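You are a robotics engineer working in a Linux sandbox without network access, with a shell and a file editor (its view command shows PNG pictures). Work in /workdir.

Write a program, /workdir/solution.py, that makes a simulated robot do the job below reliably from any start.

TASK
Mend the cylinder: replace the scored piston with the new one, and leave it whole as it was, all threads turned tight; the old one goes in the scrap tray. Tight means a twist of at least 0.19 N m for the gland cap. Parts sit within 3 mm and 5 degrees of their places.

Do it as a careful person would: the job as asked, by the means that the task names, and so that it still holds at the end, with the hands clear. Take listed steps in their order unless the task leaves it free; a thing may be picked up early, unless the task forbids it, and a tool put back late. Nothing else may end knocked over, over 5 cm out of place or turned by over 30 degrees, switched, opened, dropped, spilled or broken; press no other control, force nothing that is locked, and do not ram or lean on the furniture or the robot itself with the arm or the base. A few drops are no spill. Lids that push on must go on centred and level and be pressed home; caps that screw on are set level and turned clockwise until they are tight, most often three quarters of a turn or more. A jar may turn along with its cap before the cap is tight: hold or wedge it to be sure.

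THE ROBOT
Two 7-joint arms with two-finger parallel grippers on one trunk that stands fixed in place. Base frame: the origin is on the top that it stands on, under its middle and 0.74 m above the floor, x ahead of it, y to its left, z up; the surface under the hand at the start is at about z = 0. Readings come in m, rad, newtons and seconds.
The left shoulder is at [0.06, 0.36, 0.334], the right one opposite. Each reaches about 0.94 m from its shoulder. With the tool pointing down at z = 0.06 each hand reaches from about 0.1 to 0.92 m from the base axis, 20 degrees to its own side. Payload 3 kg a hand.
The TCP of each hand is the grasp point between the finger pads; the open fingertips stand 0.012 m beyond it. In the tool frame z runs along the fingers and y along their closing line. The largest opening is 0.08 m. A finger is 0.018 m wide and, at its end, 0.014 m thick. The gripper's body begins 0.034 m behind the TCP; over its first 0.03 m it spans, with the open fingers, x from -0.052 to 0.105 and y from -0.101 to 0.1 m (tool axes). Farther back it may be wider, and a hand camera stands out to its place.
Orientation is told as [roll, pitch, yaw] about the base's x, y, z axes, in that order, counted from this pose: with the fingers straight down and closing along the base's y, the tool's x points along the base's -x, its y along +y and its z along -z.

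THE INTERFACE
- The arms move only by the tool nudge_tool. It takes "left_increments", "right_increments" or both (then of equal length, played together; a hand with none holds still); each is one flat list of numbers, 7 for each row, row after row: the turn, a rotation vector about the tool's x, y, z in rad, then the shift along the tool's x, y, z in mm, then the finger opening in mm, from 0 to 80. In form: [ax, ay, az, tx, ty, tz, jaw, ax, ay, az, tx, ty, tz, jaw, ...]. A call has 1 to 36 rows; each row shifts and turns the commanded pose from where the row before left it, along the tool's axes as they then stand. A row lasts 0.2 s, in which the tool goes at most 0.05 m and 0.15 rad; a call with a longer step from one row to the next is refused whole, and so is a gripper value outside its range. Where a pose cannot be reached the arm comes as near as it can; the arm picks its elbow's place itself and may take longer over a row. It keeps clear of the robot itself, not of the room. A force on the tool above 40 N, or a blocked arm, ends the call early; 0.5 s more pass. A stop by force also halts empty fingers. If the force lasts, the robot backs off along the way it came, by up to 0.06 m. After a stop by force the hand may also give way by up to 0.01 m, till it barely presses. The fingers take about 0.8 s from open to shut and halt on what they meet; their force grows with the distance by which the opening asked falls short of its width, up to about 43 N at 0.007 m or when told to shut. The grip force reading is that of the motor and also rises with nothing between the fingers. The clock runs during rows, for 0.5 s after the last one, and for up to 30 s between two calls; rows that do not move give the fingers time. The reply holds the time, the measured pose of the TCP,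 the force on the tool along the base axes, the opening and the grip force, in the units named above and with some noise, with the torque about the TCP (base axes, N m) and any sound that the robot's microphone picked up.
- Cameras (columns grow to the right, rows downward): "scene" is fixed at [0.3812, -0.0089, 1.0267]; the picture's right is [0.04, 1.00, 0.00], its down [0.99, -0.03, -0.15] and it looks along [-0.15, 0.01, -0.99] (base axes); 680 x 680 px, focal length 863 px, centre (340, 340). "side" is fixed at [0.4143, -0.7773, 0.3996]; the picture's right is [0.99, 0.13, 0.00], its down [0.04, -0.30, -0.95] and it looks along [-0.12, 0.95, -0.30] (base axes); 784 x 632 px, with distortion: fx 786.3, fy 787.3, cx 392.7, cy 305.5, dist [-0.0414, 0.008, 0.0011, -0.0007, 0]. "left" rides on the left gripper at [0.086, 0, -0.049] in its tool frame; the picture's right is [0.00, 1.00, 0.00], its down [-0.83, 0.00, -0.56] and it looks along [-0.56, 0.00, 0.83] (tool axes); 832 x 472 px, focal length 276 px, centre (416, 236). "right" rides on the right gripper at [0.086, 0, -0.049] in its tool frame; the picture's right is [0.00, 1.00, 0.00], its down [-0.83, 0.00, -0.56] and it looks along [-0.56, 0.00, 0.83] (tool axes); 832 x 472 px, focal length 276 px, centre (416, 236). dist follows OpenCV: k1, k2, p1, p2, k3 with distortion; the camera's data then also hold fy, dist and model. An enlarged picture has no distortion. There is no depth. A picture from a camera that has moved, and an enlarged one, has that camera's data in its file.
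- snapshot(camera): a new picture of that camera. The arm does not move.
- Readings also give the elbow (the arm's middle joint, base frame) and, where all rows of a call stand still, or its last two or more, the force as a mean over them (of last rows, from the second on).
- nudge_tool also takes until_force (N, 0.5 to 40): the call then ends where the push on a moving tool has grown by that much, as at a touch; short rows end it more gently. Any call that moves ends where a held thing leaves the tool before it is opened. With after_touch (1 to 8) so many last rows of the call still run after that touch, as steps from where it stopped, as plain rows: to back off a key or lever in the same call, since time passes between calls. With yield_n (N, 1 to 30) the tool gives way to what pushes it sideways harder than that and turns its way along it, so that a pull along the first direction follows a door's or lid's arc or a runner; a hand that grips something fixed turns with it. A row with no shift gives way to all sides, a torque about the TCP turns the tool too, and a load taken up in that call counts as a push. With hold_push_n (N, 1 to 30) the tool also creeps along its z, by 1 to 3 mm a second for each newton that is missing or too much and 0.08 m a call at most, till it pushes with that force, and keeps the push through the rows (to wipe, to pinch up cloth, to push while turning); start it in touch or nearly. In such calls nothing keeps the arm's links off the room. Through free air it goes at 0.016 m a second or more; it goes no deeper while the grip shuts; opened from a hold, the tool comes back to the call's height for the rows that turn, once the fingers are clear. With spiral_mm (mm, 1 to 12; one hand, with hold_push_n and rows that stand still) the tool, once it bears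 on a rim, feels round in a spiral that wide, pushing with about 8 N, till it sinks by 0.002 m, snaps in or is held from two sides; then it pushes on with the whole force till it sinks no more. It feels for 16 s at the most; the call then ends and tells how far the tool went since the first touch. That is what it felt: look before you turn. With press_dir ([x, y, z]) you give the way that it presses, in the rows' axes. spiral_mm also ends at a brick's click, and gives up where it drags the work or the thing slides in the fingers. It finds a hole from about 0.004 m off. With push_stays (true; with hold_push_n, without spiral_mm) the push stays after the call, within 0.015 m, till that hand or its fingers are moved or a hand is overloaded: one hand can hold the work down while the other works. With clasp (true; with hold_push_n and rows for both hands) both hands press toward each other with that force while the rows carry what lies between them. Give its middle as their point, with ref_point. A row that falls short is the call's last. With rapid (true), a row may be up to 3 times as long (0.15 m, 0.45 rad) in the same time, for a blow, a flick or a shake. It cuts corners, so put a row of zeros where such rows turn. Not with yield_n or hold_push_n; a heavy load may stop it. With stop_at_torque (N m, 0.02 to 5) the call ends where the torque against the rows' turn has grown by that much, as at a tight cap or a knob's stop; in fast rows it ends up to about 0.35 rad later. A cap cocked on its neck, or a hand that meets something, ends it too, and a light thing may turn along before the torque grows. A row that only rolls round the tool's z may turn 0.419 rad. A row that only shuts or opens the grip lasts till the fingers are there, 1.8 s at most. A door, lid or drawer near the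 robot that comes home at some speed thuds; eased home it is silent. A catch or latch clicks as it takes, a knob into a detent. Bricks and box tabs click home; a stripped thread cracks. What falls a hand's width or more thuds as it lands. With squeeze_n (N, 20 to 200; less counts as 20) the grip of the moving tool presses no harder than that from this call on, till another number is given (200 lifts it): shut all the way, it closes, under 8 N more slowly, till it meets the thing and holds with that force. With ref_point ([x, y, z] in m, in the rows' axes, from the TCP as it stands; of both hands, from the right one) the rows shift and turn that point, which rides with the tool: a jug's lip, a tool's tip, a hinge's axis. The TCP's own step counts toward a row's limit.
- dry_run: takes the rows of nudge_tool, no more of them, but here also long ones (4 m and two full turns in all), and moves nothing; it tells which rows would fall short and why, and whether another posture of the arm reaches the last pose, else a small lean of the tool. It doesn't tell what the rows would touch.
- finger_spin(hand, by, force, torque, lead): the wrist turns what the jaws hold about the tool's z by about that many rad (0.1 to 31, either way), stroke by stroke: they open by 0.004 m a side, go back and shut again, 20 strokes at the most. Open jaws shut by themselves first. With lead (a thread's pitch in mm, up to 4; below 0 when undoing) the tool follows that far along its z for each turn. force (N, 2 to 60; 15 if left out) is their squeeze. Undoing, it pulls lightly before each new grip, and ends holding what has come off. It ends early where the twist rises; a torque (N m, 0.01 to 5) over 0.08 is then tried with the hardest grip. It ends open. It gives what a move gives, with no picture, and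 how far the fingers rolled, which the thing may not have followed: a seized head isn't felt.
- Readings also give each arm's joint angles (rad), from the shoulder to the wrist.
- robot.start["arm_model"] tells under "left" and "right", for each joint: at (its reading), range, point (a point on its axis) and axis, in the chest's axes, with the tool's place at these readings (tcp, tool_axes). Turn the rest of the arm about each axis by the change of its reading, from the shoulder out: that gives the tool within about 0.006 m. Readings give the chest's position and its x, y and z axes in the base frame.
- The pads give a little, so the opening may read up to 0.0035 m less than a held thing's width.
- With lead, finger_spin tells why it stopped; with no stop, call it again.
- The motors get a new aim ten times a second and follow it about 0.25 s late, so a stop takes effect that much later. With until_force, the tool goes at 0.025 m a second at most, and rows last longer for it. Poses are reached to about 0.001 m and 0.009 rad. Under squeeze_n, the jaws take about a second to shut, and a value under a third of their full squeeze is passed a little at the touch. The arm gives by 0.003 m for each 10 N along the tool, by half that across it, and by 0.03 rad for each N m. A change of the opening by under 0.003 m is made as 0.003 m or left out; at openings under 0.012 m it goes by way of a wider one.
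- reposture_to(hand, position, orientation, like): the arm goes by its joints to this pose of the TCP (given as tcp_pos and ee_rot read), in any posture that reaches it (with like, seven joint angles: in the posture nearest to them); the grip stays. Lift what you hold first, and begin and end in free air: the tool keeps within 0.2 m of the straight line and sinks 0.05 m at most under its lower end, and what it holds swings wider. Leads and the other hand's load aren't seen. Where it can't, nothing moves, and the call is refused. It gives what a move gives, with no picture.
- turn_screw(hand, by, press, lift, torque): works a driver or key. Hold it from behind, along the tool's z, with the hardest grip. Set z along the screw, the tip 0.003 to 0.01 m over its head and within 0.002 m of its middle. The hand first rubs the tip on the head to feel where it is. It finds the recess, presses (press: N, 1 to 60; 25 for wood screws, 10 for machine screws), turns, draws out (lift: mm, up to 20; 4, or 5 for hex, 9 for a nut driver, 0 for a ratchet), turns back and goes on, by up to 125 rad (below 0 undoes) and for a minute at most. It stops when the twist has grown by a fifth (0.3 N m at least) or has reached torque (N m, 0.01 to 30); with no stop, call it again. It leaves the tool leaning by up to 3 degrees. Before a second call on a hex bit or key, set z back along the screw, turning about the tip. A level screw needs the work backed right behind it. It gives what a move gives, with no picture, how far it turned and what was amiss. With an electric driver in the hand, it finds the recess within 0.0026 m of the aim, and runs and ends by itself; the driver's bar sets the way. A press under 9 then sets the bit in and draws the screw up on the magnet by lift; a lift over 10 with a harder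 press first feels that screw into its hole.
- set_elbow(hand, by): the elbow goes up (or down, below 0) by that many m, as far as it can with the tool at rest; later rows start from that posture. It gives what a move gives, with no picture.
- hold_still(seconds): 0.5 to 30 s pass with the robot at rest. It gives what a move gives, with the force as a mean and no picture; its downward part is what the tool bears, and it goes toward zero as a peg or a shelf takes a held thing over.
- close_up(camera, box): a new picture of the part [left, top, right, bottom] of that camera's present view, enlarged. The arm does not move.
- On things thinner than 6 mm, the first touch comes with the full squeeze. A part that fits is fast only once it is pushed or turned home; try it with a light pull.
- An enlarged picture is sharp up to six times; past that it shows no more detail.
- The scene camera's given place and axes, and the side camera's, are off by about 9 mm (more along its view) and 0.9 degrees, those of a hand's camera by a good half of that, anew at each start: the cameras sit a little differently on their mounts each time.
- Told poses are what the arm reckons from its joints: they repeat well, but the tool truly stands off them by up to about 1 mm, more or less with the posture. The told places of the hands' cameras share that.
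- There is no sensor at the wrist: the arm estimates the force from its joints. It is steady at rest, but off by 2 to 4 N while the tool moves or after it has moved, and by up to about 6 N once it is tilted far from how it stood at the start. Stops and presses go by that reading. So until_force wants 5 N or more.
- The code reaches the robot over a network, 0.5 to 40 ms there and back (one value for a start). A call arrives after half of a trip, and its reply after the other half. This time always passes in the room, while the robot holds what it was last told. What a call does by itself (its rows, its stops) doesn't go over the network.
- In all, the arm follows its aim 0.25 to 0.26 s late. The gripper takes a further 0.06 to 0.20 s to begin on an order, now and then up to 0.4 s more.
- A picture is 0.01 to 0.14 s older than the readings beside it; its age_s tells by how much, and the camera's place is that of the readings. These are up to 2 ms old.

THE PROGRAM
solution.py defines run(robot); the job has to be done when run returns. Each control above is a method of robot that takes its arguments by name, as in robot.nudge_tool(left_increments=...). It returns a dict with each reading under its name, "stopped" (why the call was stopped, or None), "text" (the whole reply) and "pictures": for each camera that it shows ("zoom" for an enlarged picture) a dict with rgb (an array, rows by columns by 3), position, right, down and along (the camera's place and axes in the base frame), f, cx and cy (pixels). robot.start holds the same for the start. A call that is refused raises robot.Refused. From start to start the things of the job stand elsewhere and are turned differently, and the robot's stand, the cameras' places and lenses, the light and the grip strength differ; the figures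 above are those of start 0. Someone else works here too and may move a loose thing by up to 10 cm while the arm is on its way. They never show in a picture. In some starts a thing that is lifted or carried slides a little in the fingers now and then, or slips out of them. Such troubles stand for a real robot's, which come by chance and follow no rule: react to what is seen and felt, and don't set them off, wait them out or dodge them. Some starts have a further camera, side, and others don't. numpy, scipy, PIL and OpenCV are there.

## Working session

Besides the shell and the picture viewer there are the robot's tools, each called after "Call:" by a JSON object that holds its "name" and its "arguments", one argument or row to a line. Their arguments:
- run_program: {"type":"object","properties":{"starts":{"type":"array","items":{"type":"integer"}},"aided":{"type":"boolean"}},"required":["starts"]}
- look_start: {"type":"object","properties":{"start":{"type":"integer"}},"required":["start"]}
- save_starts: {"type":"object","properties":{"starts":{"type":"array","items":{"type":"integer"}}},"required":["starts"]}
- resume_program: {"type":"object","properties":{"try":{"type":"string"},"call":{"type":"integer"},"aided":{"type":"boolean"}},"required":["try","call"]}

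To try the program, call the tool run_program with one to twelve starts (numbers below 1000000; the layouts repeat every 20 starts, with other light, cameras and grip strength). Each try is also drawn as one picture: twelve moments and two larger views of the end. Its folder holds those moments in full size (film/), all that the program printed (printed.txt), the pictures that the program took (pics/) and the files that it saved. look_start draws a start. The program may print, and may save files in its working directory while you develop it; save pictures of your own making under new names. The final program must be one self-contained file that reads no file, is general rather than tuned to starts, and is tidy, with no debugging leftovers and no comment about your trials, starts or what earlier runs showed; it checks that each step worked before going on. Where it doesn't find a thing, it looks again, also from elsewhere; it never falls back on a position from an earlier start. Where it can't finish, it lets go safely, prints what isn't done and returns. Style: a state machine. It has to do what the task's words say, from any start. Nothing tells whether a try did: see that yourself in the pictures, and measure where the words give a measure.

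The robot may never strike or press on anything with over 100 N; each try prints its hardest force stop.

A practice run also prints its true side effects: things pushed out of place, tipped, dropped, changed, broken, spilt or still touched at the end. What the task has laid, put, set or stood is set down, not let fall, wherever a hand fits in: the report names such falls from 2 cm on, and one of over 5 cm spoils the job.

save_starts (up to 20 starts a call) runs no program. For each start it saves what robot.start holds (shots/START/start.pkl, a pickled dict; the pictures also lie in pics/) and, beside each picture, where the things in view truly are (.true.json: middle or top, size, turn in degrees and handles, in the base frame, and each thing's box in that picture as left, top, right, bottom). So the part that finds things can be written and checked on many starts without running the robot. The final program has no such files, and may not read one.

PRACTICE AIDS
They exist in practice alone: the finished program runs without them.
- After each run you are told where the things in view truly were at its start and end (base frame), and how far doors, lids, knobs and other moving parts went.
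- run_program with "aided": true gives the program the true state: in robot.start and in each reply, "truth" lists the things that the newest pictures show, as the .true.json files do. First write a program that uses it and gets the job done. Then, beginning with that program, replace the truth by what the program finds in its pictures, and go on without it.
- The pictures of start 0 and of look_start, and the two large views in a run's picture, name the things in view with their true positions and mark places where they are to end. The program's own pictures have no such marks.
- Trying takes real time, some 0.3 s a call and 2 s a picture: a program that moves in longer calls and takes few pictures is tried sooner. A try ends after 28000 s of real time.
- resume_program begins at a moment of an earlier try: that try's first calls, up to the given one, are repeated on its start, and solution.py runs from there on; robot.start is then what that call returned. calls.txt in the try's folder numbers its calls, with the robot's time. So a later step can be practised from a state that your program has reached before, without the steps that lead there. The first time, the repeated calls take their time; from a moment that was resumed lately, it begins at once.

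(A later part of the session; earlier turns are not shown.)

View /workdir/pics/all_scene.png

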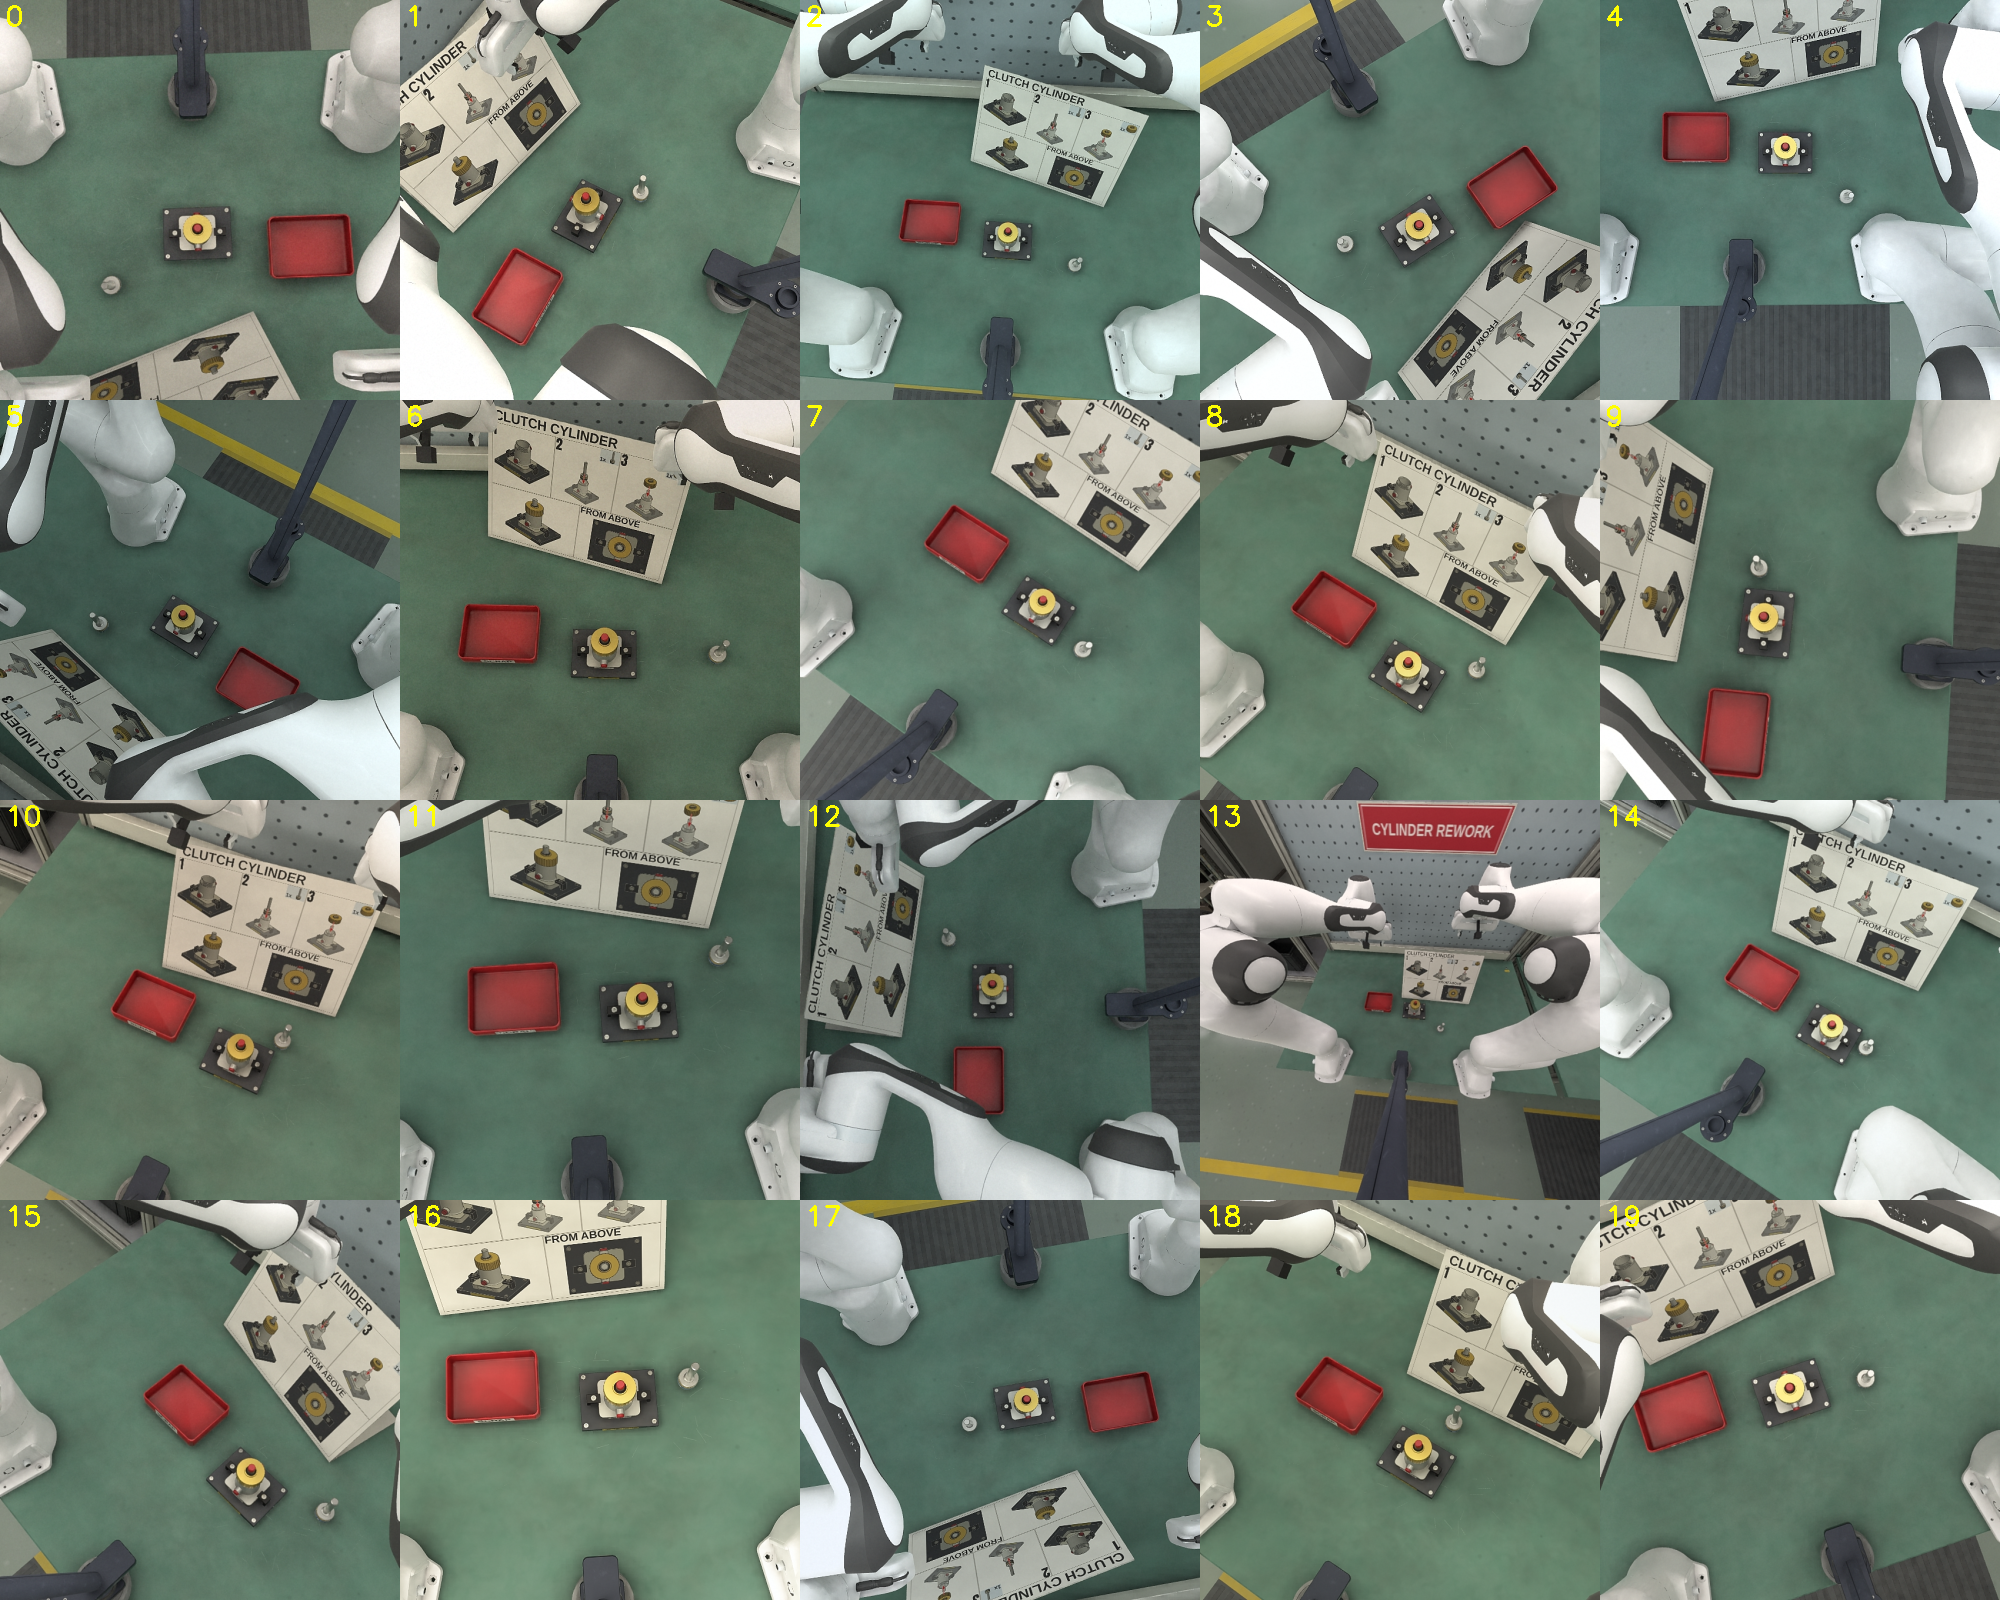

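```bash
cd /workdir; cat > solution.py <<'EOF'
import numpy as np
def run(robot):
    print(robot.start.get("truth"))
    robot.close_up(camera="side", box=[295, 325, 445, 475])
    robot.close_up(camera="side", box=[380, 430, 510, 560])
    robot.close_up(camera="scene", box=[275, 335, 400, 460])
    robot.close_up(camera="side", box=[500, 180, 784, 632])
    r = robot.close_up(camera="right", box=[380, 70, 832, 430])
    print({k: v for k, v in r.items() if k != "pictures"})
    print({c: {k: (v if k != "rgb" else v.shape) for k, v in p.items()} for c, p in r["pictures"].items()})
    print([m for m in dir(robot) if not m.startswith("_")])
    r = robot.nudge_tool(right_increments=[0,0,0,0,0,-10,80]*2)
    print({k: v for k, v in r.items() if k != "pictures"})
    print({c: {k: (v if k != "rgb" else v.shape) for k, v in p.items()} for c, p in r["pictures"].items()})
    r = robot.dry_run(right_increments=[0,0,0,200,0,0,80, 0,0,0,0,240,0,80, 0,0,0,0,0,200,80])
    print({k: v for k, v in r.items() if k != "pictures"})
EOF
```

```text
(no output)
```

Call:
{"name": "run_program", "arguments": {
  "starts": [0],
  "aided": true
}}

```text
start 0: the program ran to its end; ended at 1 s after 7 calls; force stops 0; side effects: none; picture: runs/002_start0/film.png
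truly, at the start (base frame, m): new piston middle [0.381, -0.172, 0.047], turned 179.0 degrees; gland cap middle [0.285, 0.0, 0.087], turned -90.0 degrees; scored piston middle [0.285, 0.0, 0.073], turned -90.0 degrees; scrap tray top [0.32, 0.22, 0.004], turned -90.0 degrees; leaflet middle [0.601, -0.064, 0.133], turned -71.0 degrees; scrap tray middle [0.32, 0.22, 0.018], turned -90.0 degrees
truly, at the end (base frame, m): new piston middle [0.381, -0.172, 0.047], turned 179.0 degrees; gland cap middle [0.285, 0.0, 0.087], turned -90.0 degrees; scored piston middle [0.285, 0.0, 0.073], turned -90.0 degrees; scrap tray top [0.32, 0.22, 0.004], turned -90.0 degrees; leaflet middle [0.601, -0.064, 0.133], turned -71.0 degrees; scrap tray middle [0.32, 0.22, 0.018], turned -90.0 degrees
.0]]", 't': 1.2, 'left_tcp_pos': [0.4871, 0.2589, 0.3345], 'left_ee_rot': [0.0, 0.001, 0.002], 'left_wrist_force': [0.1, 0.0, 0.1], 'left_torque': [0.0, 0.01, 0.0], 'left_opening': 0.08, 'left_gripper_force': 0.1, 'left_joint angles': [0.136, -0.328, 0.089, 2.416, 0.035, 1.054, 0.206], 'left_elbow': [0.0351, 0.3559, 0.6601], 'right_tcp_pos': [0.5044, -0.2417, 0.3469], 'right_ee_rot': [0.0, 0.0, 0.0], 'right_wrist_force': [0.3, 1.1, 0.6], 'right_torque': [-0.18, 0.32, -0.21], 'right_opening': 0.08, 'right_gripper_force': 0.0, 'right_joint angles': [0.14, -0.276, 0.113, 2.332, 0.035, 1.084, 0.232], 'right_elbow': [0.051, -0.3521, 0.66], "right joints allow a turn about the tool's z of": [1.92, -4.014], 'chest position': [-0.0, 0.0001, 0.3339], 'chest axes': [[1.0, 0.0, 0.0], [0.0, 1.0, 0.0], [0.0, 0.0, 1.0]], 'truth': [{'name': 'new piston', 'centre': [0.381, -0.172, 0.047], 'size': [0.036, 0.036, 0.094], 'yaw': 179.0, 'tilt': 0, 'foot_top_z': [0.0, 0.094]}, {'name': 'gland cap', 'centre':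 [0.285, 0.0, 0.087], 'size': [0.054, 0.054, 0.026], 'yaw': -90.0, 'tilt': 0, 'foot_top_z': [0.074, 0.1]}, {'name': 'scored piston', 'centre': [0.285, 0.0, 0.073], 'size': [0.036, 0.036, 0.094], 'yaw': -90.0, 'tilt': 0, 'foot_top_z': [0.026, 0.12]}, {'name': 'scrap tray', 'top': [0.32, 0.22, 0.004], 'size': [0.152, 0.112], 'yaw': -90.0}, {'name': 'leaflet', 'centre': [0.601, -0.064, 0.133], 'size': [0.42, 0.193, 0.265], 'yaw': -71.0, 'tilt': 0, 'foot_top_z': [0.0, 0.265]}, {'name': 'scrap tray', 'centre': [0.32, 0.22, 0.018], 'size': [0.16, 0.12, 0.035], 'yaw': -90.0, 'tilt': 0, 'foot_top_z': [0.0, 0.035]}]}
{}
{'stopped': None, 'text': 'every row is in reach', 'every row is in reach': '', 'truth': [{'name': 'new piston', 'centre': [0.381, -0.172, 0.047], 'size': [0.036, 0.036, 0.094], 'yaw': 179.0, 'tilt': 0, 'foot_top_z': [0.0, 0.094]}, {'name': 'gland cap', 'centre': [0.285, 0.0, 0.087], 'size': [0.054, 0.054, 0.026], 'yaw': -90.0, 'tilt': 0, 'foot_top_z': [0.074, 0.1]}, {'name': 'scored piston', 'centre': [0.285, 0.0, 0.073], 'size': [0.036, 0.036, 0.094], 'yaw': -90.0, 'tilt': 0, 'foot_top_z': [0.026, 0.12]}, {'name': 'scrap tray', 'top': [0.32, 0.22, 0.004], 'size': [0.152, 0.112], 'yaw': -90.0}, {'name': 'leaflet', 'centre': [0.601, -0.064, 0.133], 'size': [0.42, 0.193, 0.265], 'yaw': -71.0, 'tilt': 0, 'foot_top_z': [0.0, 0.265]}, {'name': 'scrap tray', 'centre': [0.32, 0.22, 0.018], 'size': [0.16, 0.12, 0.035], 'yaw': -90.0, 'tilt': 0, 'foot_top_z': [0.0, 0.035]}]}
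```

```bash
cd /workdir; ls -R runs/002_start0; cat runs/002_start0/calls.txt; cut -c1-1500 runs/002_start0/printed.txt; cat runs/002_start0/pics/*zoom*.json | head -5
```

```text
runs/002_start0:
calls.txt
film
film.png
pics
printed.txt
solution.py

runs/002_start0/film:
00_0s.png
01_0s.png
02_0s.png
03_0s.png
04_0s.png
05_0s.png
06_1s.png
07_1s.png
08_1s.png
09_1s.png
10_1s.png
11_1s.png

runs/002_start0/pics:
000_left.json
000_left.png
000_right.json
000_right.png
000_scene.json
000_scene.png
000_side.json
000_side.png
001_zoom.json
001_zoom.png
002_zoom.json
002_zoom.png
003_zoom.json
003_zoom.png
004_zoom.json
004_zoom.png
005_zoom.json
005_zoom.png
1 0.1 s close_up
2 0.1 s close_up
3 0.2 s close_up
4 0.2 s close_up
5 0.3 s close_up
6 1.2 s nudge_tool
7 1.3 s dry_run
[{'name': 'new piston', 'centre': [0.381, -0.172, 0.047], 'size': [0.036, 0.036, 0.094], 'yaw': 179.0, 'tilt': 0, 'foot_top_z': [0.0, 0.094]}, {'name': 'gland cap', 'centre': [0.285, 0.0, 0.087], 'size': [0.054, 0.054, 0.026], 'yaw': -90.0, 'tilt': 0, 'foot_top_z': [0.074, 0.1]}, {'name': 'scored piston', 'centre': [0.285, 0.0, 0.073], 'size': [0.036, 0.036, 0.094], 'yaw': -90.0, 'tilt': 0, 'foot_top_z': [0.026, 0.12]}, {'name': 'scrap tray', 'top': [0.32, 0.22, 0.004], 'size': [0.152, 0.112], 'yaw': -90.0}, {'name': 'leaflet', 'centre': [0.601, -0.064, 0.133], 'size': [0.42, 0.193, 0.265], 'yaw': -71.0, 'tilt': 0, 'foot_top_z': [0.0, 0.265]}, {'name': 'scrap tray', 'centre': [0.32, 0.22, 0.018], 'size': [0.16, 0.12, 0.035], 'yaw': -90.0, 'tilt': 0, 'foot_top_z': [0.0, 0.035]}]
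{'stopped': None, 'text': '1.31 times; it has an f, cx and cy of its own', '1.31 times; it has an f, cx and cy of its own': '', 'truth': [{'name': 'new piston', 'centre': [0.381, -0.172, 0.047], 'size': [0.036, 0.036, 0.094], 'yaw': 179.0, 'tilt': 0, 'foot_top_z': [0.0, 0.094]}, {'name': 'gland cap', 'centre': [0.285, 0.0, 0.087], 'size': [0.054, 0.054, 0.026], 'yaw': -90.0, 'tilt': 0, 'foot_top_z': [0.074, 0.1]}, {'name': 'scored piston', 'centre': [0.285, 0.0, 0.073], 'size': [0.036, 0.036, 0.094], 'yaw': -90.0, 'tilt': 0, 'foot_top_z': [0.026, 0.12]}, {'name': 'scrap tray', 'top': [0.32, 0.22, 0.004], 'size': [0.152, 0.112], 'yaw': -90.0}, {'name': 'leaflet', 'centre': [0.601, -0.064, 0.133], 'size': [0.42, 0.193, 0.265], 'yaw': -71.0, 'tilt': 0, 'foot_top_z': [0.0, 0.265]}, {'name': 'scrap tray', 'centre': [0.32, 0.22, 0.018], 'size': [0.16, 0.12, 0.035], 'yaw': -90.0, 'tilt': 0, 'foot_top_z': [0.0, 0.035]}]}
{'zoom': {'position': array([ 0.4189, -0.2417,  0.3762]), 'right': array([1.e-04, 1.e+00, 6.e-04]), 'down': array([ 8.276e-01, -3.000e-04,  5.613e-01]), 'along': array([ 5.613e-01,  4.000e-04, -8.276e-01]), 'f': 361.3, 'cx': 286.6, 'cy': 217.6, 'age_s': 0.045, 'rgb': (472, 832, 3)}}
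['Refused', 'start']
{'stopped': None, 'text': "t: 1.2\nleft_tcp_pos: [0.4871, 0.2589, 0.3345]\nleft_ee_rot: [0.0, 0.001, 0.002]\nleft_wrist_force: [0.1, 0.0, 0.1]\nleft_torque: [0.0, 0.01, 0.0]\nleft_opening: 0.08\nleft_gripper_force: 0.1\nleft_joint angles: [0.136, -0.328, 0.089, 2.416, 0.035, 1.054, 0.206]\nleft_elbow: [0.0351, 0.3559, 0.6601]\nright_tcp_pos: [0.5044, -0.2417, 0.3469]\nright_ee_rot: [0.0, 0.0, 0.0]\nright_wrist_force: [0.3, 1.1, 0.6]\nright_torque: [-0.18, 0.32, -0.21]\nright_opening: 0.08\nright_gripper_force: 0.0\nright_joint angles: [0.14, -0.276, 0.113, 2.332, 0.035, 1.084, 0.232]\nright_elbow: [0.051, -0.3521, 0.66]\nright joints allow a turn about the tool's z of: [1.92, -4.014]\nchest position: [-0.0, 0.0001, 0.3339]\nchest axes: [[1.0, 0.0, 0.0], [0.0, 1.0, 0.0], [0.0, 0.0, 1.0]]", 't': 1.2, 'left_tcp_pos': [0.4871, 0.2589, 0.3345], 'left_ee_rot': [0.0, 0.001, 0.002], 'left_wrist_force': [0.1, 0.0, 0.1], 'left_torque': [0.0, 0.01, 0.0], 'left_opening': 0.08, 'left_gripper_force': 0.1, 'left_joint angles': [0.136, -0.328, 0.089, 2.416, 0.035, 1.054, 0.206], 'left_elbow': [0.0351, 0.3559, 0.6601], 'right_tcp_pos': [0.5044, -0.2417, 0.3469], 'right_ee_rot': [0.0, 0.0, 0.0], 'right_wrist_force': [0.3, 1.1, 0.6], 'right_torque': [-0.18, 0.32, -0.21], 'right_opening': 0.08, 'right_gripper_force': 0.0, 'right_joint angles': [0.14, -0.276, 0.113, 2.332, 0.035, 1.084, 0.232], 'right_elbow': [0.051, -0.3521, 0.66], "right joints allow a turn about the tool's z of": [1.92, -4.014
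{}
{'stopped': None, 'text': 'every row is in reach', 'every row is in reach': '', 'truth': [{'name': 'new piston', 'centre': [0.381, -0.172, 0.047], 'size': [0.036, 0.036, 0.094], 'yaw': 179.0, 'tilt': 0, 'foot_top_z': [0.0, 0.094]}, {'name': 'gland cap', 'centre': [0.285, 0.0, 0.087], 'size': [0.054, 0.054, 0.026], 'yaw': -90.0, 'tilt': 0, 'foot_top_z': [0.074, 0.1]}, {'name': 'scored piston', 'centre': [0.285, 0.0, 0.073], 'size': [0.036, 0.036, 0.094], 'yaw': -90.0, 'tilt': 0, 'foot_top_z': [0.026, 0.12]}, {'name': 'scrap tray', 'top': [0.32, 0.22, 0.004], 'size': [0.152, 0.112], 'yaw': -90.0}, {'name': 'leaflet', 'centre': [0.601, -0.064, 0.133], 'size': [0.42, 0.193, 0.265], 'yaw': -71.0, 'tilt': 0, 'foot_top_z': [0.0, 0.265]}, {'name': 'scrap tray', 'centre': [0.32, 0.22, 0.018], 'size': [0.16, 0.12, 0.035], 'yaw': -90.0, 'tilt': 0, 'foot_top_z': [0.0, 0.035]}]}
{"position": [0.4143, -0.7773, 0.3996], "right": [0.9916, 0.1294, 0.0], "down": [0.0389, -0.2982, -0.9537], "along": [-0.1234, 0.9457, -0.3008], "f": 3334.2, "cx": 488.3, "cy": -82.8, "age_s": 0.032}{"position": [0.4143, -0.7773, 0.3996], "right": [0.9916, 0.1294, 0.0], "down": [0.0389, -0.2982, -0.9537], "along": [-0.1234, 0.9457, -0.3008], "f": 3822.7, "cx": 136.3, "cy": -605.0, "age_s": 0.025}{"position": [0.3812, -0.0089, 1.0267], "right": [0.0351, 0.9994, 0.0], "down": [0.9884, -0.0347, -0.1478], "along": [-0.1477, 0.0052, -0.989], "f": 4695.3, "cx": 353.6, "cy": 27.2, "age_s": 0.045}{"position": [0.4143, -0.7773, 0.3996], "right": [0.9916, 0.1294, 0.0], "down": [0.0389, -0.2982, -0.9537], "along": [-0.1234, 0.9457, -0.3008], "f": 1091.7, "cx": 216.6, "cy": 176.4, "age_s": 0.025}{"position": [0.4189, -0.2417, 0.3762], "right": [0.0001, 1.0, 0.0006], "down": [0.8276, -0.0003, 0.5613], "along": [0.5613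, 0.0004, -0.8276], "f": 361.3, "cx": 286.6, "cy": 217.6, "age_s": 0.045}
```

View /workdir/runs/002_start0/pics/001_zoom.png

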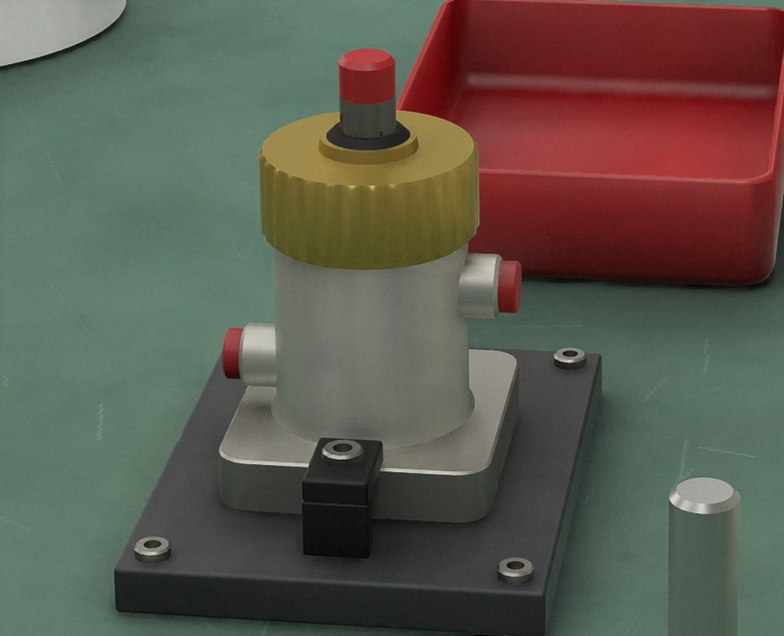

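View /workdir/runs/002_start0/pics/002_zoom.png

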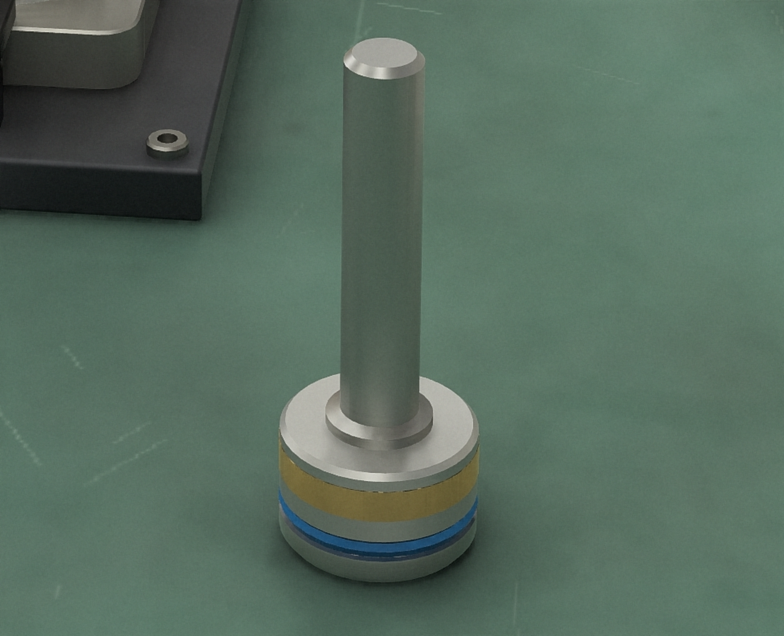

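View /workdir/runs/002_start0/pics/003_zoom.png

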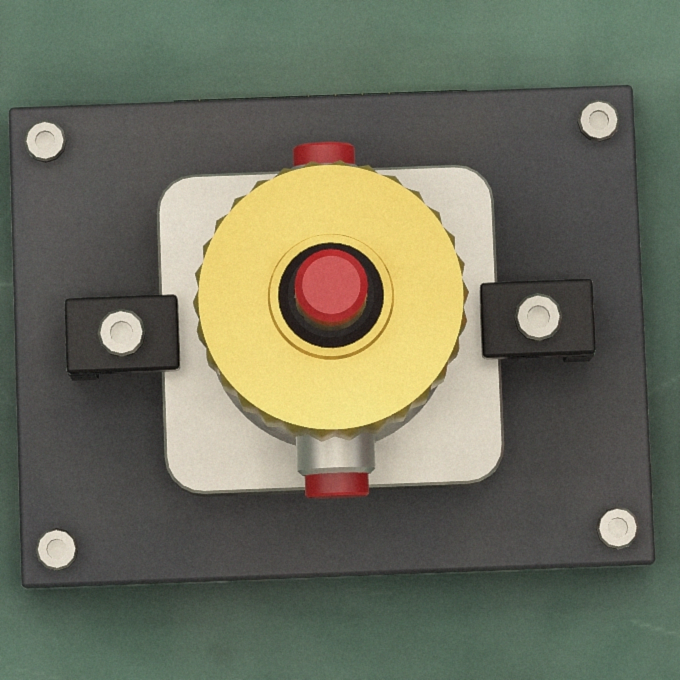

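View /workdir/runs/002_start0/pics/005_zoom.png

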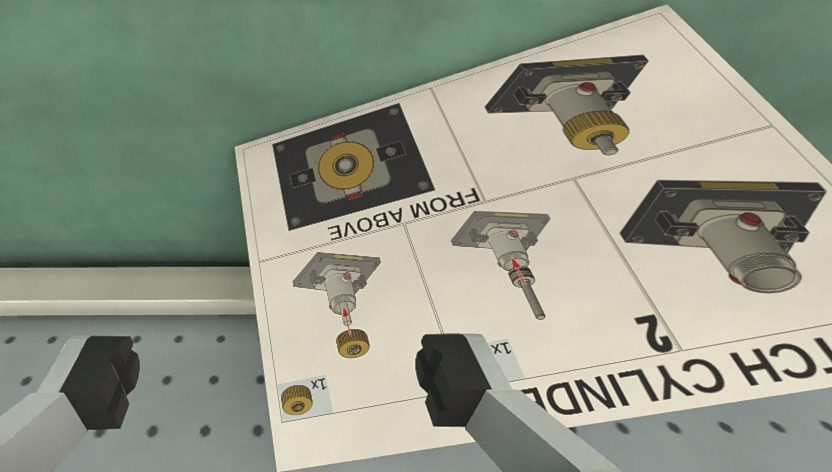

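```bash
mkdir -p /workdir/dev; cd /workdir; cat > dev/lib0.py <<'EOF'
import numpy as np, cv2
from scipy.spatial.transform import Rotation as Rot
np.set_printoptions(precision=4, suppress=True, linewidth=160)
R0 = np.diag([-1.0, 1.0, -1.0])
def ori(yaw=0.0, pitch=0.0, roll=0.0):
    return Rot.from_euler("xyz", [roll, pitch, yaw]).as_matrix() @ R0
class Bot:
    def __init__(s, robot):
        s.r = robot; s.last = dict(robot.start); s.jaw = {h: 80.0 if s.last[h+"_opening"]>0.075 else 0.0 for h in ("left","right")}
    def call(s, name, quiet=False, **kw):
        r = getattr(s.r, name)(**kw)
        s.last.update({k: v for k, v in r.items()})
        if not quiet and "t" in r:
            h = kw.get("hand") or ("left" if "left_increments" in kw else "right")
            extra = [l for l in r["text"].split("\n") if not l.startswith(("left_", "right_", "chest", "t:"))]
            print(name, {k: v for k, v in kw.items() if "incr" not in k}, "t", r["t"], "p", r[h+"_tcp_pos"], "rot", r[h+"_ee_rot"], "F", r[h+"_wrist_force"], "T", r[h+"_torque"], "op", r[h+"_opening"], r[h+"_gripper_force"], "stop", r["stopped"], extra)
        return r
    def pose(s, h):
        a = s.last[h+"_ee_rot"]
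        return np.array(s.last[h+"_tcp_pos"]), ori(a[2], a[1], a[0])
    def move(s, h, pos=None, R=None, jaw=None, step=0.035, turn=0.12, still=0, **kw):
        p0, Ra = s.pose(h)
        p1 = p0 if pos is None else np.array(pos, float)
        Rb = Ra if R is None else R
        if jaw is not None: s.jaw[h] = jaw
        rv = Rot.from_matrix(Ra.T @ Rb).as_rotvec()
        n = max(1, int(np.ceil(max(np.linalg.norm(p1-p0)/step, np.linalg.norm(rv)/turn))))
        rows = []
        for i in range(n):
            Ri = Ra @ Rot.from_rotvec(rv*i/n).as_matrix()
            rows.append([*(rv/n), *(Ri.T @ (p1-p0)/n*1000), s.jaw[h]])
        rows += [[0,0,0,0,0,0,s.jaw[h]]]*still
        for i in range(0, len(rows), 36):
            r = s.call("nudge_tool", **{h+"_increments": [float(x) for row in rows[i:i+36] for x in row]}, **kw)
            if r["stopped"]: break
        return r
    def rows(s, h, rows, **kw):
        s.jaw[h] = rows[-1][6]
        return s.call("nudge_tool", **{h+"_increments": [float(x) for row in rows for x in row]}, **kw)
    def truth(s, name, key="centre"):
        for t in s.last["truth"]:
            if t["name"] == name and key in t: return t
    def show(s, *names):
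        for n in names:
            t = s.truth(n)
            print("   truth", n, t and (t["centre"], t["yaw"], t["tilt"], t["foot_top_z"]))
def project(cam, P):
    d = np.asarray(P, float) - cam["position"]
    z = d @ cam["along"]
    return np.stack([cam["cx"] + cam["f"]*(d @ cam["right"])/z, cam["cy"] + cam["f"]*(d @ cam["down"])/z], -1)
def zoom(b, camname, cam, P, half):
    c = project(cam, P); z = (np.asarray(P)-cam["position"]) @ cam["along"]; r = cam["f"]*half/z
    H, W = cam["rgb"].shape[:2]
    box = [max(0,int(c[0]-r)), max(0,int(c[1]-r)), min(W,int(c[0]+r)), min(H,int(c[1]+r))]
    return b.call("close_up", camera=camname, box=box)["pictures"]["zoom"]
EOF
cat > dev/e1.py <<'EOF'
def run(robot):
    b = Bot(robot); h = "left"
    side = robot.start["pictures"]["side"]
    c = np.array(b.truth("gland cap")["centre"])
    p, R = b.pose(h)
    b.move(h, [p[0], p[1], max(p[2], 0.33)], ori(0))
    b.move(h, [c[0], c[1], 0.33], ori(0))
    b.move(h, [c[0], c[1], 0.20], ori(0))
    b.call("snapshot", camera=h)
    b.move(h, [c[0], c[1], 0.14], ori(0))
    b.call("snapshot", camera=h)
    b.move(h, [c[0], c[1], 0.092], ori(0), step=0.015)
    b.move(h, [c[0], c[1], 0.092], ori(0), step=0.015)
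    b.call("snapshot", camera=h)
    zoom(b, "side", side, [c[0], c[1], 0.1], 0.08)
    b.move(h, jaw=0, still=3)
    b.show("gland cap")
    for i in range(4):
        b.call("finger_spin", hand=h, by=-3.0, lead=-2.0, force=30, torque=1.0)
        zoom(b, "side", side, [c[0], c[1], 0.1], 0.08)
        b.show("gland cap", "scored piston")
        if b.last[h+"_opening"] < 0.056: break
EOF
cat dev/lib0.py dev/e1.py > solution.py
```

```text
(no output)
```

Call:
{"name": "run_program", "arguments": {
  "starts": [0],
  "aided": true
}}

```text
start 0: the program ran to its end; ended at 113 s after 19 calls; force stops 0; side effects: none; picture: runs/003_start0/film.png
truly, at the start (base frame, m): new piston middle [0.381, -0.172, 0.047], turned 179.0 degrees; gland cap middle [0.285, 0.0, 0.087], turned -90.0 degrees; scored piston middle [0.285, 0.0, 0.073], turned -90.0 degrees; scrap tray top [0.32, 0.22, 0.004], turned -90.0 degrees; leaflet middle [0.601, -0.064, 0.133], turned -71.0 degrees; scrap tray middle [0.32, 0.22, 0.018], turned -90.0 degrees
truly, at the end (base frame, m): new piston middle [0.381, -0.172, 0.047], turned 179.0 degrees; gland cap middle [0.285, 0.0, 0.09], turned -122.0 degrees; scored piston middle [0.285, 0.0, 0.073], turned -90.0 degrees; scrap tray top [0.32, 0.22, 0.004], turned -90.0 degrees; scrap tray middle [0.32, 0.22, 0.018], turned -90.0 degrees; leaflet middle [0.601, -0.064, 0.133], turned -71.0 degrees
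one ["left joints allow a turn about the tool's z of: [4.538, -1.745]"]
nudge_tool {} t 5.6 p [0.2856, 0.0005, 0.1399] rot [0.004, 0.004, 0.002] F [0.5, 0.4, 1.0] T [-0.15, 0.19, 0.03] op 0.08 0.0 stop None ["left joints allow a turn about the tool's z of: [4.538, -1.047]"]
nudge_tool {} t 7.0 p [0.2853, 0.0006, 0.0918] rot [-0.004, -0.003, 0.002] F [0.1, 0.4, 1.7] T [-0.12, 0.1, 0.1] op 0.08 0.1 stop None ["left joints allow a turn about the tool's z of: [5.411, -0.873]"]
nudge_tool {} t 7.8 p [0.2844, -0.0005, 0.0917] rot [-0.004, -0.003, 0.002] F [0.1, 0.2, 1.3] T [-0.08, 0.1, 0.03] op 0.08 0.1 stop None ["left joints allow a turn about the tool's z of: [5.411, -0.873]"]
nudge_tool {} t 9.6 p [0.2841, 0.0001, 0.0919] rot [0.007, -0.001, 0.002] F [-2.8, 3.6, 3.0] T [-0.12, 0.08, 0.02] op 0.0539 43.1 stop None ["left joints allow a turn about the tool's z of: [5.411, -0.873]"]
   truth gland cap ([0.285, 0.0, 0.087], -90.0, 0, [0.074, 0.1])
finger_spin {'hand': 'left', 'by': -3.0, 'lead': -2.0, 'force': 30, 'torque': 1.0} t 37.0 p [0.2856, 0.0004, 0.0923] rot [0.002, -0.002, -0.143] F [1.0, 0.5, 0.6] T [-0.13, 0.2, 0.08] op 0.0691 0.2 stop None ['fingers rolled: -3.002', 'strokes: 3']
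   truth gland cap ([0.285, 0.0, 0.088], 81.0, 0, [0.075, 0.101])
   truth scored piston ([0.285, 0.0, 0.073], -90.0, 0, [0.026, 0.12])
finger_spin {'hand': 'left', 'by': -3.0, 'lead': -2.0, 'force': 30, 'torque': 1.0} t 65.4 p [0.2846, 0.0006, 0.0934] rot [0.0, -0.002, -0.277] F [-0.5, 0.4, 1.2] T [-0.17, 0.14, 0.04] op 0.0691 0.0 stop None ['fingers rolled: -3.002', 'strokes: 3']
   truth gland cap ([0.285, 0.0, 0.089], -107.0, 0, [0.076, 0.102])
   truth scored piston ([0.285, 0.0, 0.073], -90.0, 0, [0.026, 0.12])
finger_spin {'hand': 'left', 'by': -3.0, 'lead': -2.0, 'force': 30, 'torque': 1.0} t 94.1 p [0.2855, 0.0003, 0.0939] rot [0.002, -0.002, -0.414] F [-0.2, -0.5, 0.1] T [0.1, 0.18, 0.01] op 0.0691 0.1 stop None ['fingers rolled: -3.002', 'strokes: 3']
   truth gland cap ([0.285, 0.0, 0.089], 66.0, 0, [0.076, 0.102])
   truth scored piston ([0.285, 0.0, 0.073], -90.0, 0, [0.026, 0.12])
finger_spin {'hand': 'left', 'by': -3.0, 'lead': -2.0, 'force': 30, 'torque': 1.0} t 113.0 p [0.2852, 0.0003, 0.0942] rot [0.007, -0.005, 0.497] F [0.1, 0.5, 0.8] T [0.03, 0.14, 0.08] op 0.0687 0.1 stop None ['fingers rolled: -3.002', 'strokes: 2']
   truth gland cap ([0.285, 0.0, 0.09], -122.0, 0, [0.077, 0.103])
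   truth scored piston ([0.285, 0.0, 0.073], -90.0, 0, [0.026, 0.12])
```

```bash
cd /workdir; head -5 runs/003_start0/printed.txt; ls runs/003_start0/pics; cat runs/003_start0/calls.txt; cat > dev/mont.py <<'EOF'
import sys, cv2, numpy as np
out, cols, w = sys.argv[1], int(sys.argv[2]), int(sys.argv[3])
ims = []
for f in sys.argv[4:]:
    im = cv2.imread(f)
    im = cv2.resize(im, (w, int(im.shape[0]*w/im.shape[1])), interpolation=cv2.INTER_AREA)
    cv2.putText(im, "/".join(f.split("/")[-3:]).replace("/pics","").replace(".png",""), (4,16), 0, 0.5, (0,255,255), 1)
    ims.append(im)
rows = []
for i in range(0, len(ims), cols):
    r = ims[i:i+cols]; H = max(x.shape[0] for x in r)
    r = [np.pad(x, ((0,H-x.shape[0]),(0,0),(0,0))) for x in r] + [np.zeros((H,w,3),np.uint8)]*(cols-len(r))
    rows.append(np.hstack(r))
cv2.imwrite(out, np.vstack(rows))
EOF
python3 dev/mont.py pics/m.png 2 700 runs/003_start0/pics/00[1-9]_left.png $(ls runs/003_start0/pics/*zoom.png | tail -1)
```

```text
nudge_tool {} t 0.8 p [0.4871, 0.2589, 0.3346] rot [0.0, 0.001, 0.002] F [-0.1, 0.0, 0.1] T [0.0, -0.01, 0.01] op 0.08 0.1 stop None ["left joints allow a turn about the tool's z of: [4.014, -1.92]"]
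nudge_tool {} t 3.3 p [0.2844, 0.0004, 0.3291] rot [0.002, 0.0, 0.002] F [0.8, 1.8, 0.5] T [-0.31, 0.39, -0.05] op 0.08 0.0 stop None ["left joints allow a turn about the tool's z of: [4.712, -1.745]"]
nudge_tool {} t 4.7 p [0.2843, -0.0008, 0.2002] rot [-0.005, -0.003, -0.007] F [-0.3, 0.2, 1.9] T [-0.26, 0.28, 0.04] op 0.08 0.0 stop None ["left joints allow a turn about the tool's z of: [4.538, -1.745]"]
nudge_tool {} t 5.6 p [0.2856, 0.0005, 0.1399] rot [0.004, 0.004, 0.002] F [0.5, 0.4, 1.0] T [-0.15, 0.19, 0.03] op 0.08 0.0 stop None ["left joints allow a turn about the tool's z of: [4.538, -1.047]"]
nudge_tool {} t 7.0 p [0.2853, 0.0006, 0.0918] rot [-0.004, -0.003, 0.002] F [0.1, 0.4, 1.7] T [-0.12, 0.1, 0.1] op 0.08 0.1 stop None ["left joints allow a turn about the tool's z of: [5.411, -0.873]"]
000_left.json
000_left.png
000_right.json
000_right.png
000_scene.json
000_scene.png
000_side.json
000_side.png
004_left.json
004_left.png
007_left.json
007_left.png
010_left.json
010_left.png
011_zoom.json
011_zoom.png
015_zoom.json
015_zoom.png
018_zoom.json
018_zoom.png
021_zoom.json
021_zoom.png
024_zoom.json
024_zoom.png
1 0.8 s nudge_tool
2 3.3 s nudge_tool
3 4.7 s nudge_tool
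4 4.7 s snapshot
5 5.6 s nudge_tool
6 5.7 s snapshot
7 7.0 s nudge_tool
8 7.8 s nudge_tool
9 7.8 s snapshot
10 7.8 s close_up
11 9.6 s nudge_tool
12 37.0 s finger_spin
13 37.1 s close_up
14 65.4 s finger_spin
15 65.5 s close_up
16 94.1 s finger_spin
17 94.2 s close_up
18 113.0 s finger_spin
19 113.1 s close_up
```

View /workdir/pics/m.png

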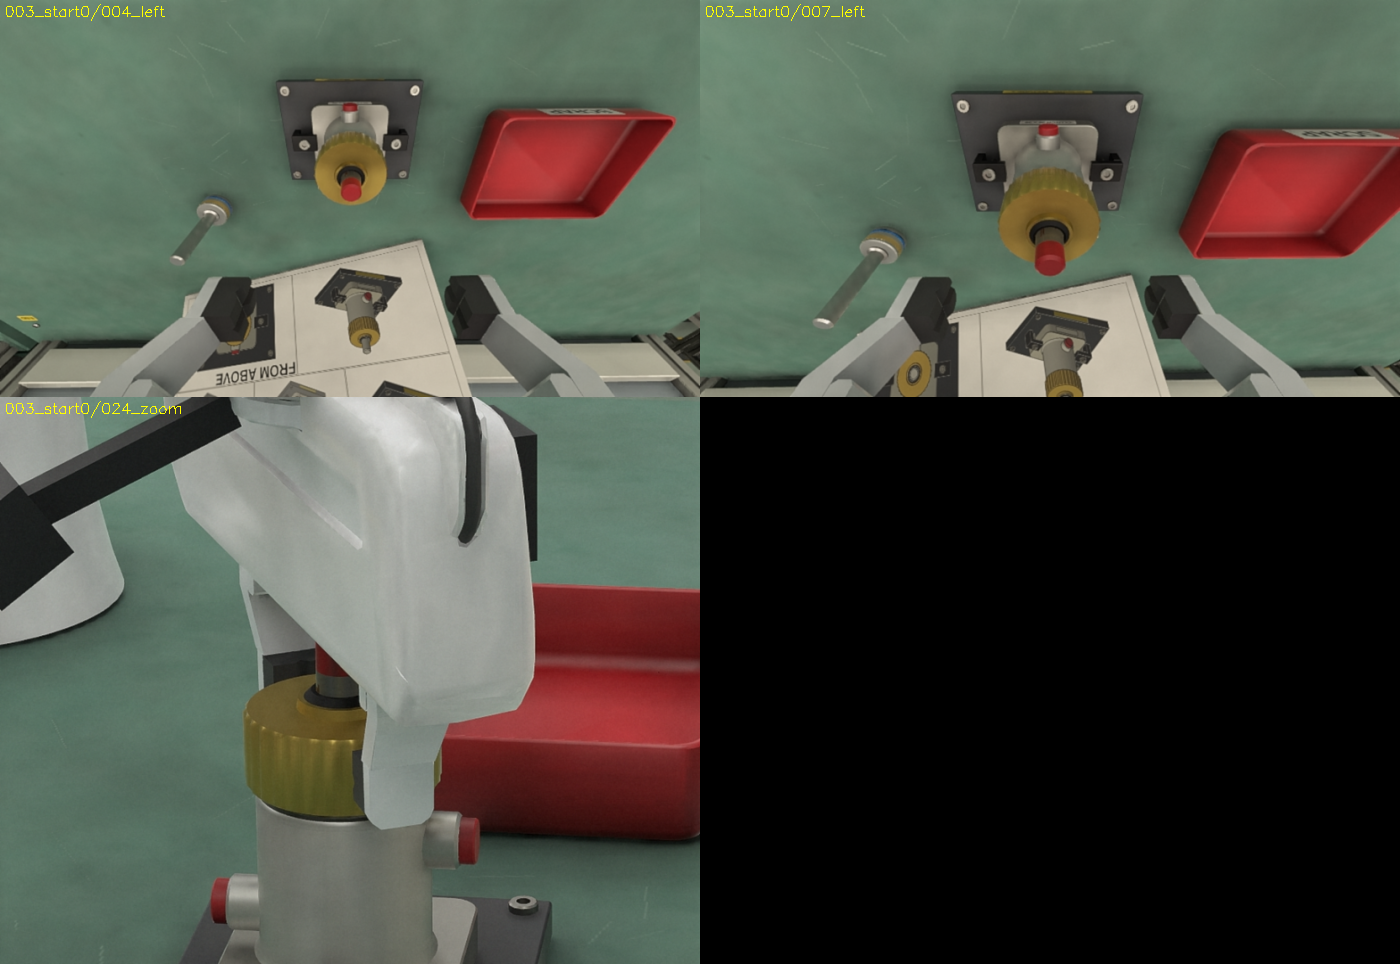

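```bash
cd /workdir; cat > dev/e2.py <<'EOF'
import pickle
def run(robot):
    b = Bot(robot); h = "left"
    r = b.call("snapshot", camera="side")
    side = r["pictures"]["side"]
    b.call("hold_still", seconds=0.5)
    c = [0.285, 0, 0.087]
    for i in range(6):
        b.call("finger_spin", hand=h, by=-3.0, lead=-1.5, force=30, torque=1.0)
        zoom(b, "side", side, [c[0], c[1], 0.1], 0.08)
        b.show("gland cap", "scored piston")
        if b.last[h+"_opening"] < 0.056: break
EOF
sed -i 's/s.jaw = {h: 80.0 if s.last\[h+"_opening"\]>0.075 else 0.0 for h in ("left","right")}/s.jaw = {"left": 80.0, "right": 80.0}/' dev/lib0.py
cat dev/lib0.py dev/e2.py > solution.py
```

```text
(no output)
```

Call:
{"name": "resume_program", "arguments": {
  "try": "003_start0",
  "call": 18,
  "aided": true
}}

```text
start 0: the program ran to its end; ended at 188 s after 8 calls; force stops 0; side effects: cc gland is still touched; picture: runs/004_start0/film.png
truly, at the start (base frame, m): new piston middle [0.381, -0.172, 0.047], turned 179.0 degrees; gland cap middle [0.285, 0.0, 0.087], turned -90.0 degrees; scored piston middle [0.285, 0.0, 0.073], turned -90.0 degrees; scrap tray top [0.32, 0.22, 0.004], turned -90.0 degrees; leaflet middle [0.601, -0.064, 0.133], turned -71.0 degrees; scrap tray middle [0.32, 0.22, 0.018], turned -90.0 degrees
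truly, at the end (base frame, m): new piston middle [0.381, -0.172, 0.047], turned 179.0 degrees; gland cap middle [0.285, 0.0, 0.097], turned 11.0 degrees; scored piston middle [0.285, 0.0, 0.073], turned -90.0 degrees; scrap tray top [0.32, 0.22, 0.004], turned -90.0 degrees; scrap tray middle [0.32, 0.22, 0.018], turned -90.0 degrees; leaflet middle [0.601, -0.064, 0.133], turned -71.0 degrees
hold_still {'seconds': 0.5} t 114.1 p [0.5044, -0.2417, 0.3265] rot [0.0, 0.0, 0.0] F [0.2, 0.1, 0.0] T [-0.06, 0.03, -0.01] op 0.08 0.2 stop None []
finger_spin {'hand': 'left', 'by': -3.0, 'lead': -1.5, 'force': 30, 'torque': 1.0} t 142.7 p [0.2852, 0.0004, 0.0942] rot [0.008, -0.005, 0.361] F [-0.4, 0.3, 1.7] T [-0.09, 0.14, 0.04] op 0.0688 0.0 stop None ['fingers rolled: -3.002', 'strokes: 3']
   truth gland cap ([0.285, 0.0, 0.091], 50.0, 0, [0.078, 0.104])
   truth scored piston ([0.285, 0.0, 0.073], -90.0, 0, [0.026, 0.12])
finger_spin {'hand': 'left', 'by': -3.0, 'lead': -1.5, 'force': 30, 'torque': 1.0} t 171.6 p [0.2849, 0.0003, 0.094] rot [0.002, 0.005, 0.225] F [-0.8, -0.9, 0.8] T [0.14, -0.13, 0.07] op 0.0681 0.1 stop None ['fingers rolled: -3.002', 'strokes: 3']
   truth gland cap ([0.285, 0.0, 0.091], -138.0, 0, [0.078, 0.104])
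   truth scored piston ([0.285, 0.0, 0.073], -90.0, 0, [0.026, 0.12])
finger_spin {'hand': 'left', 'by': -3.0, 'lead': -1.5, 'force': 30, 'torque': 1.0} t 187.6 p [0.2849, 0.0004, 0.0987] rot [0.005, 0.005, 0.752] F [-0.3, 0.8, 0.0] T [-0.12, 0.27, -0.08] op 0.0537 25.8 stop it has come off its thread and is still held ['fingers rolled: -2.618', 'strokes: 2', 'stopped: it has come off its thread and is still held']
   truth gland cap ([0.285, 0.0, 0.097], 11.0, 1, [0.083, 0.11])
   truth scored piston ([0.285, 0.0, 0.073], -90.0, 0, [0.026, 0.12])
```

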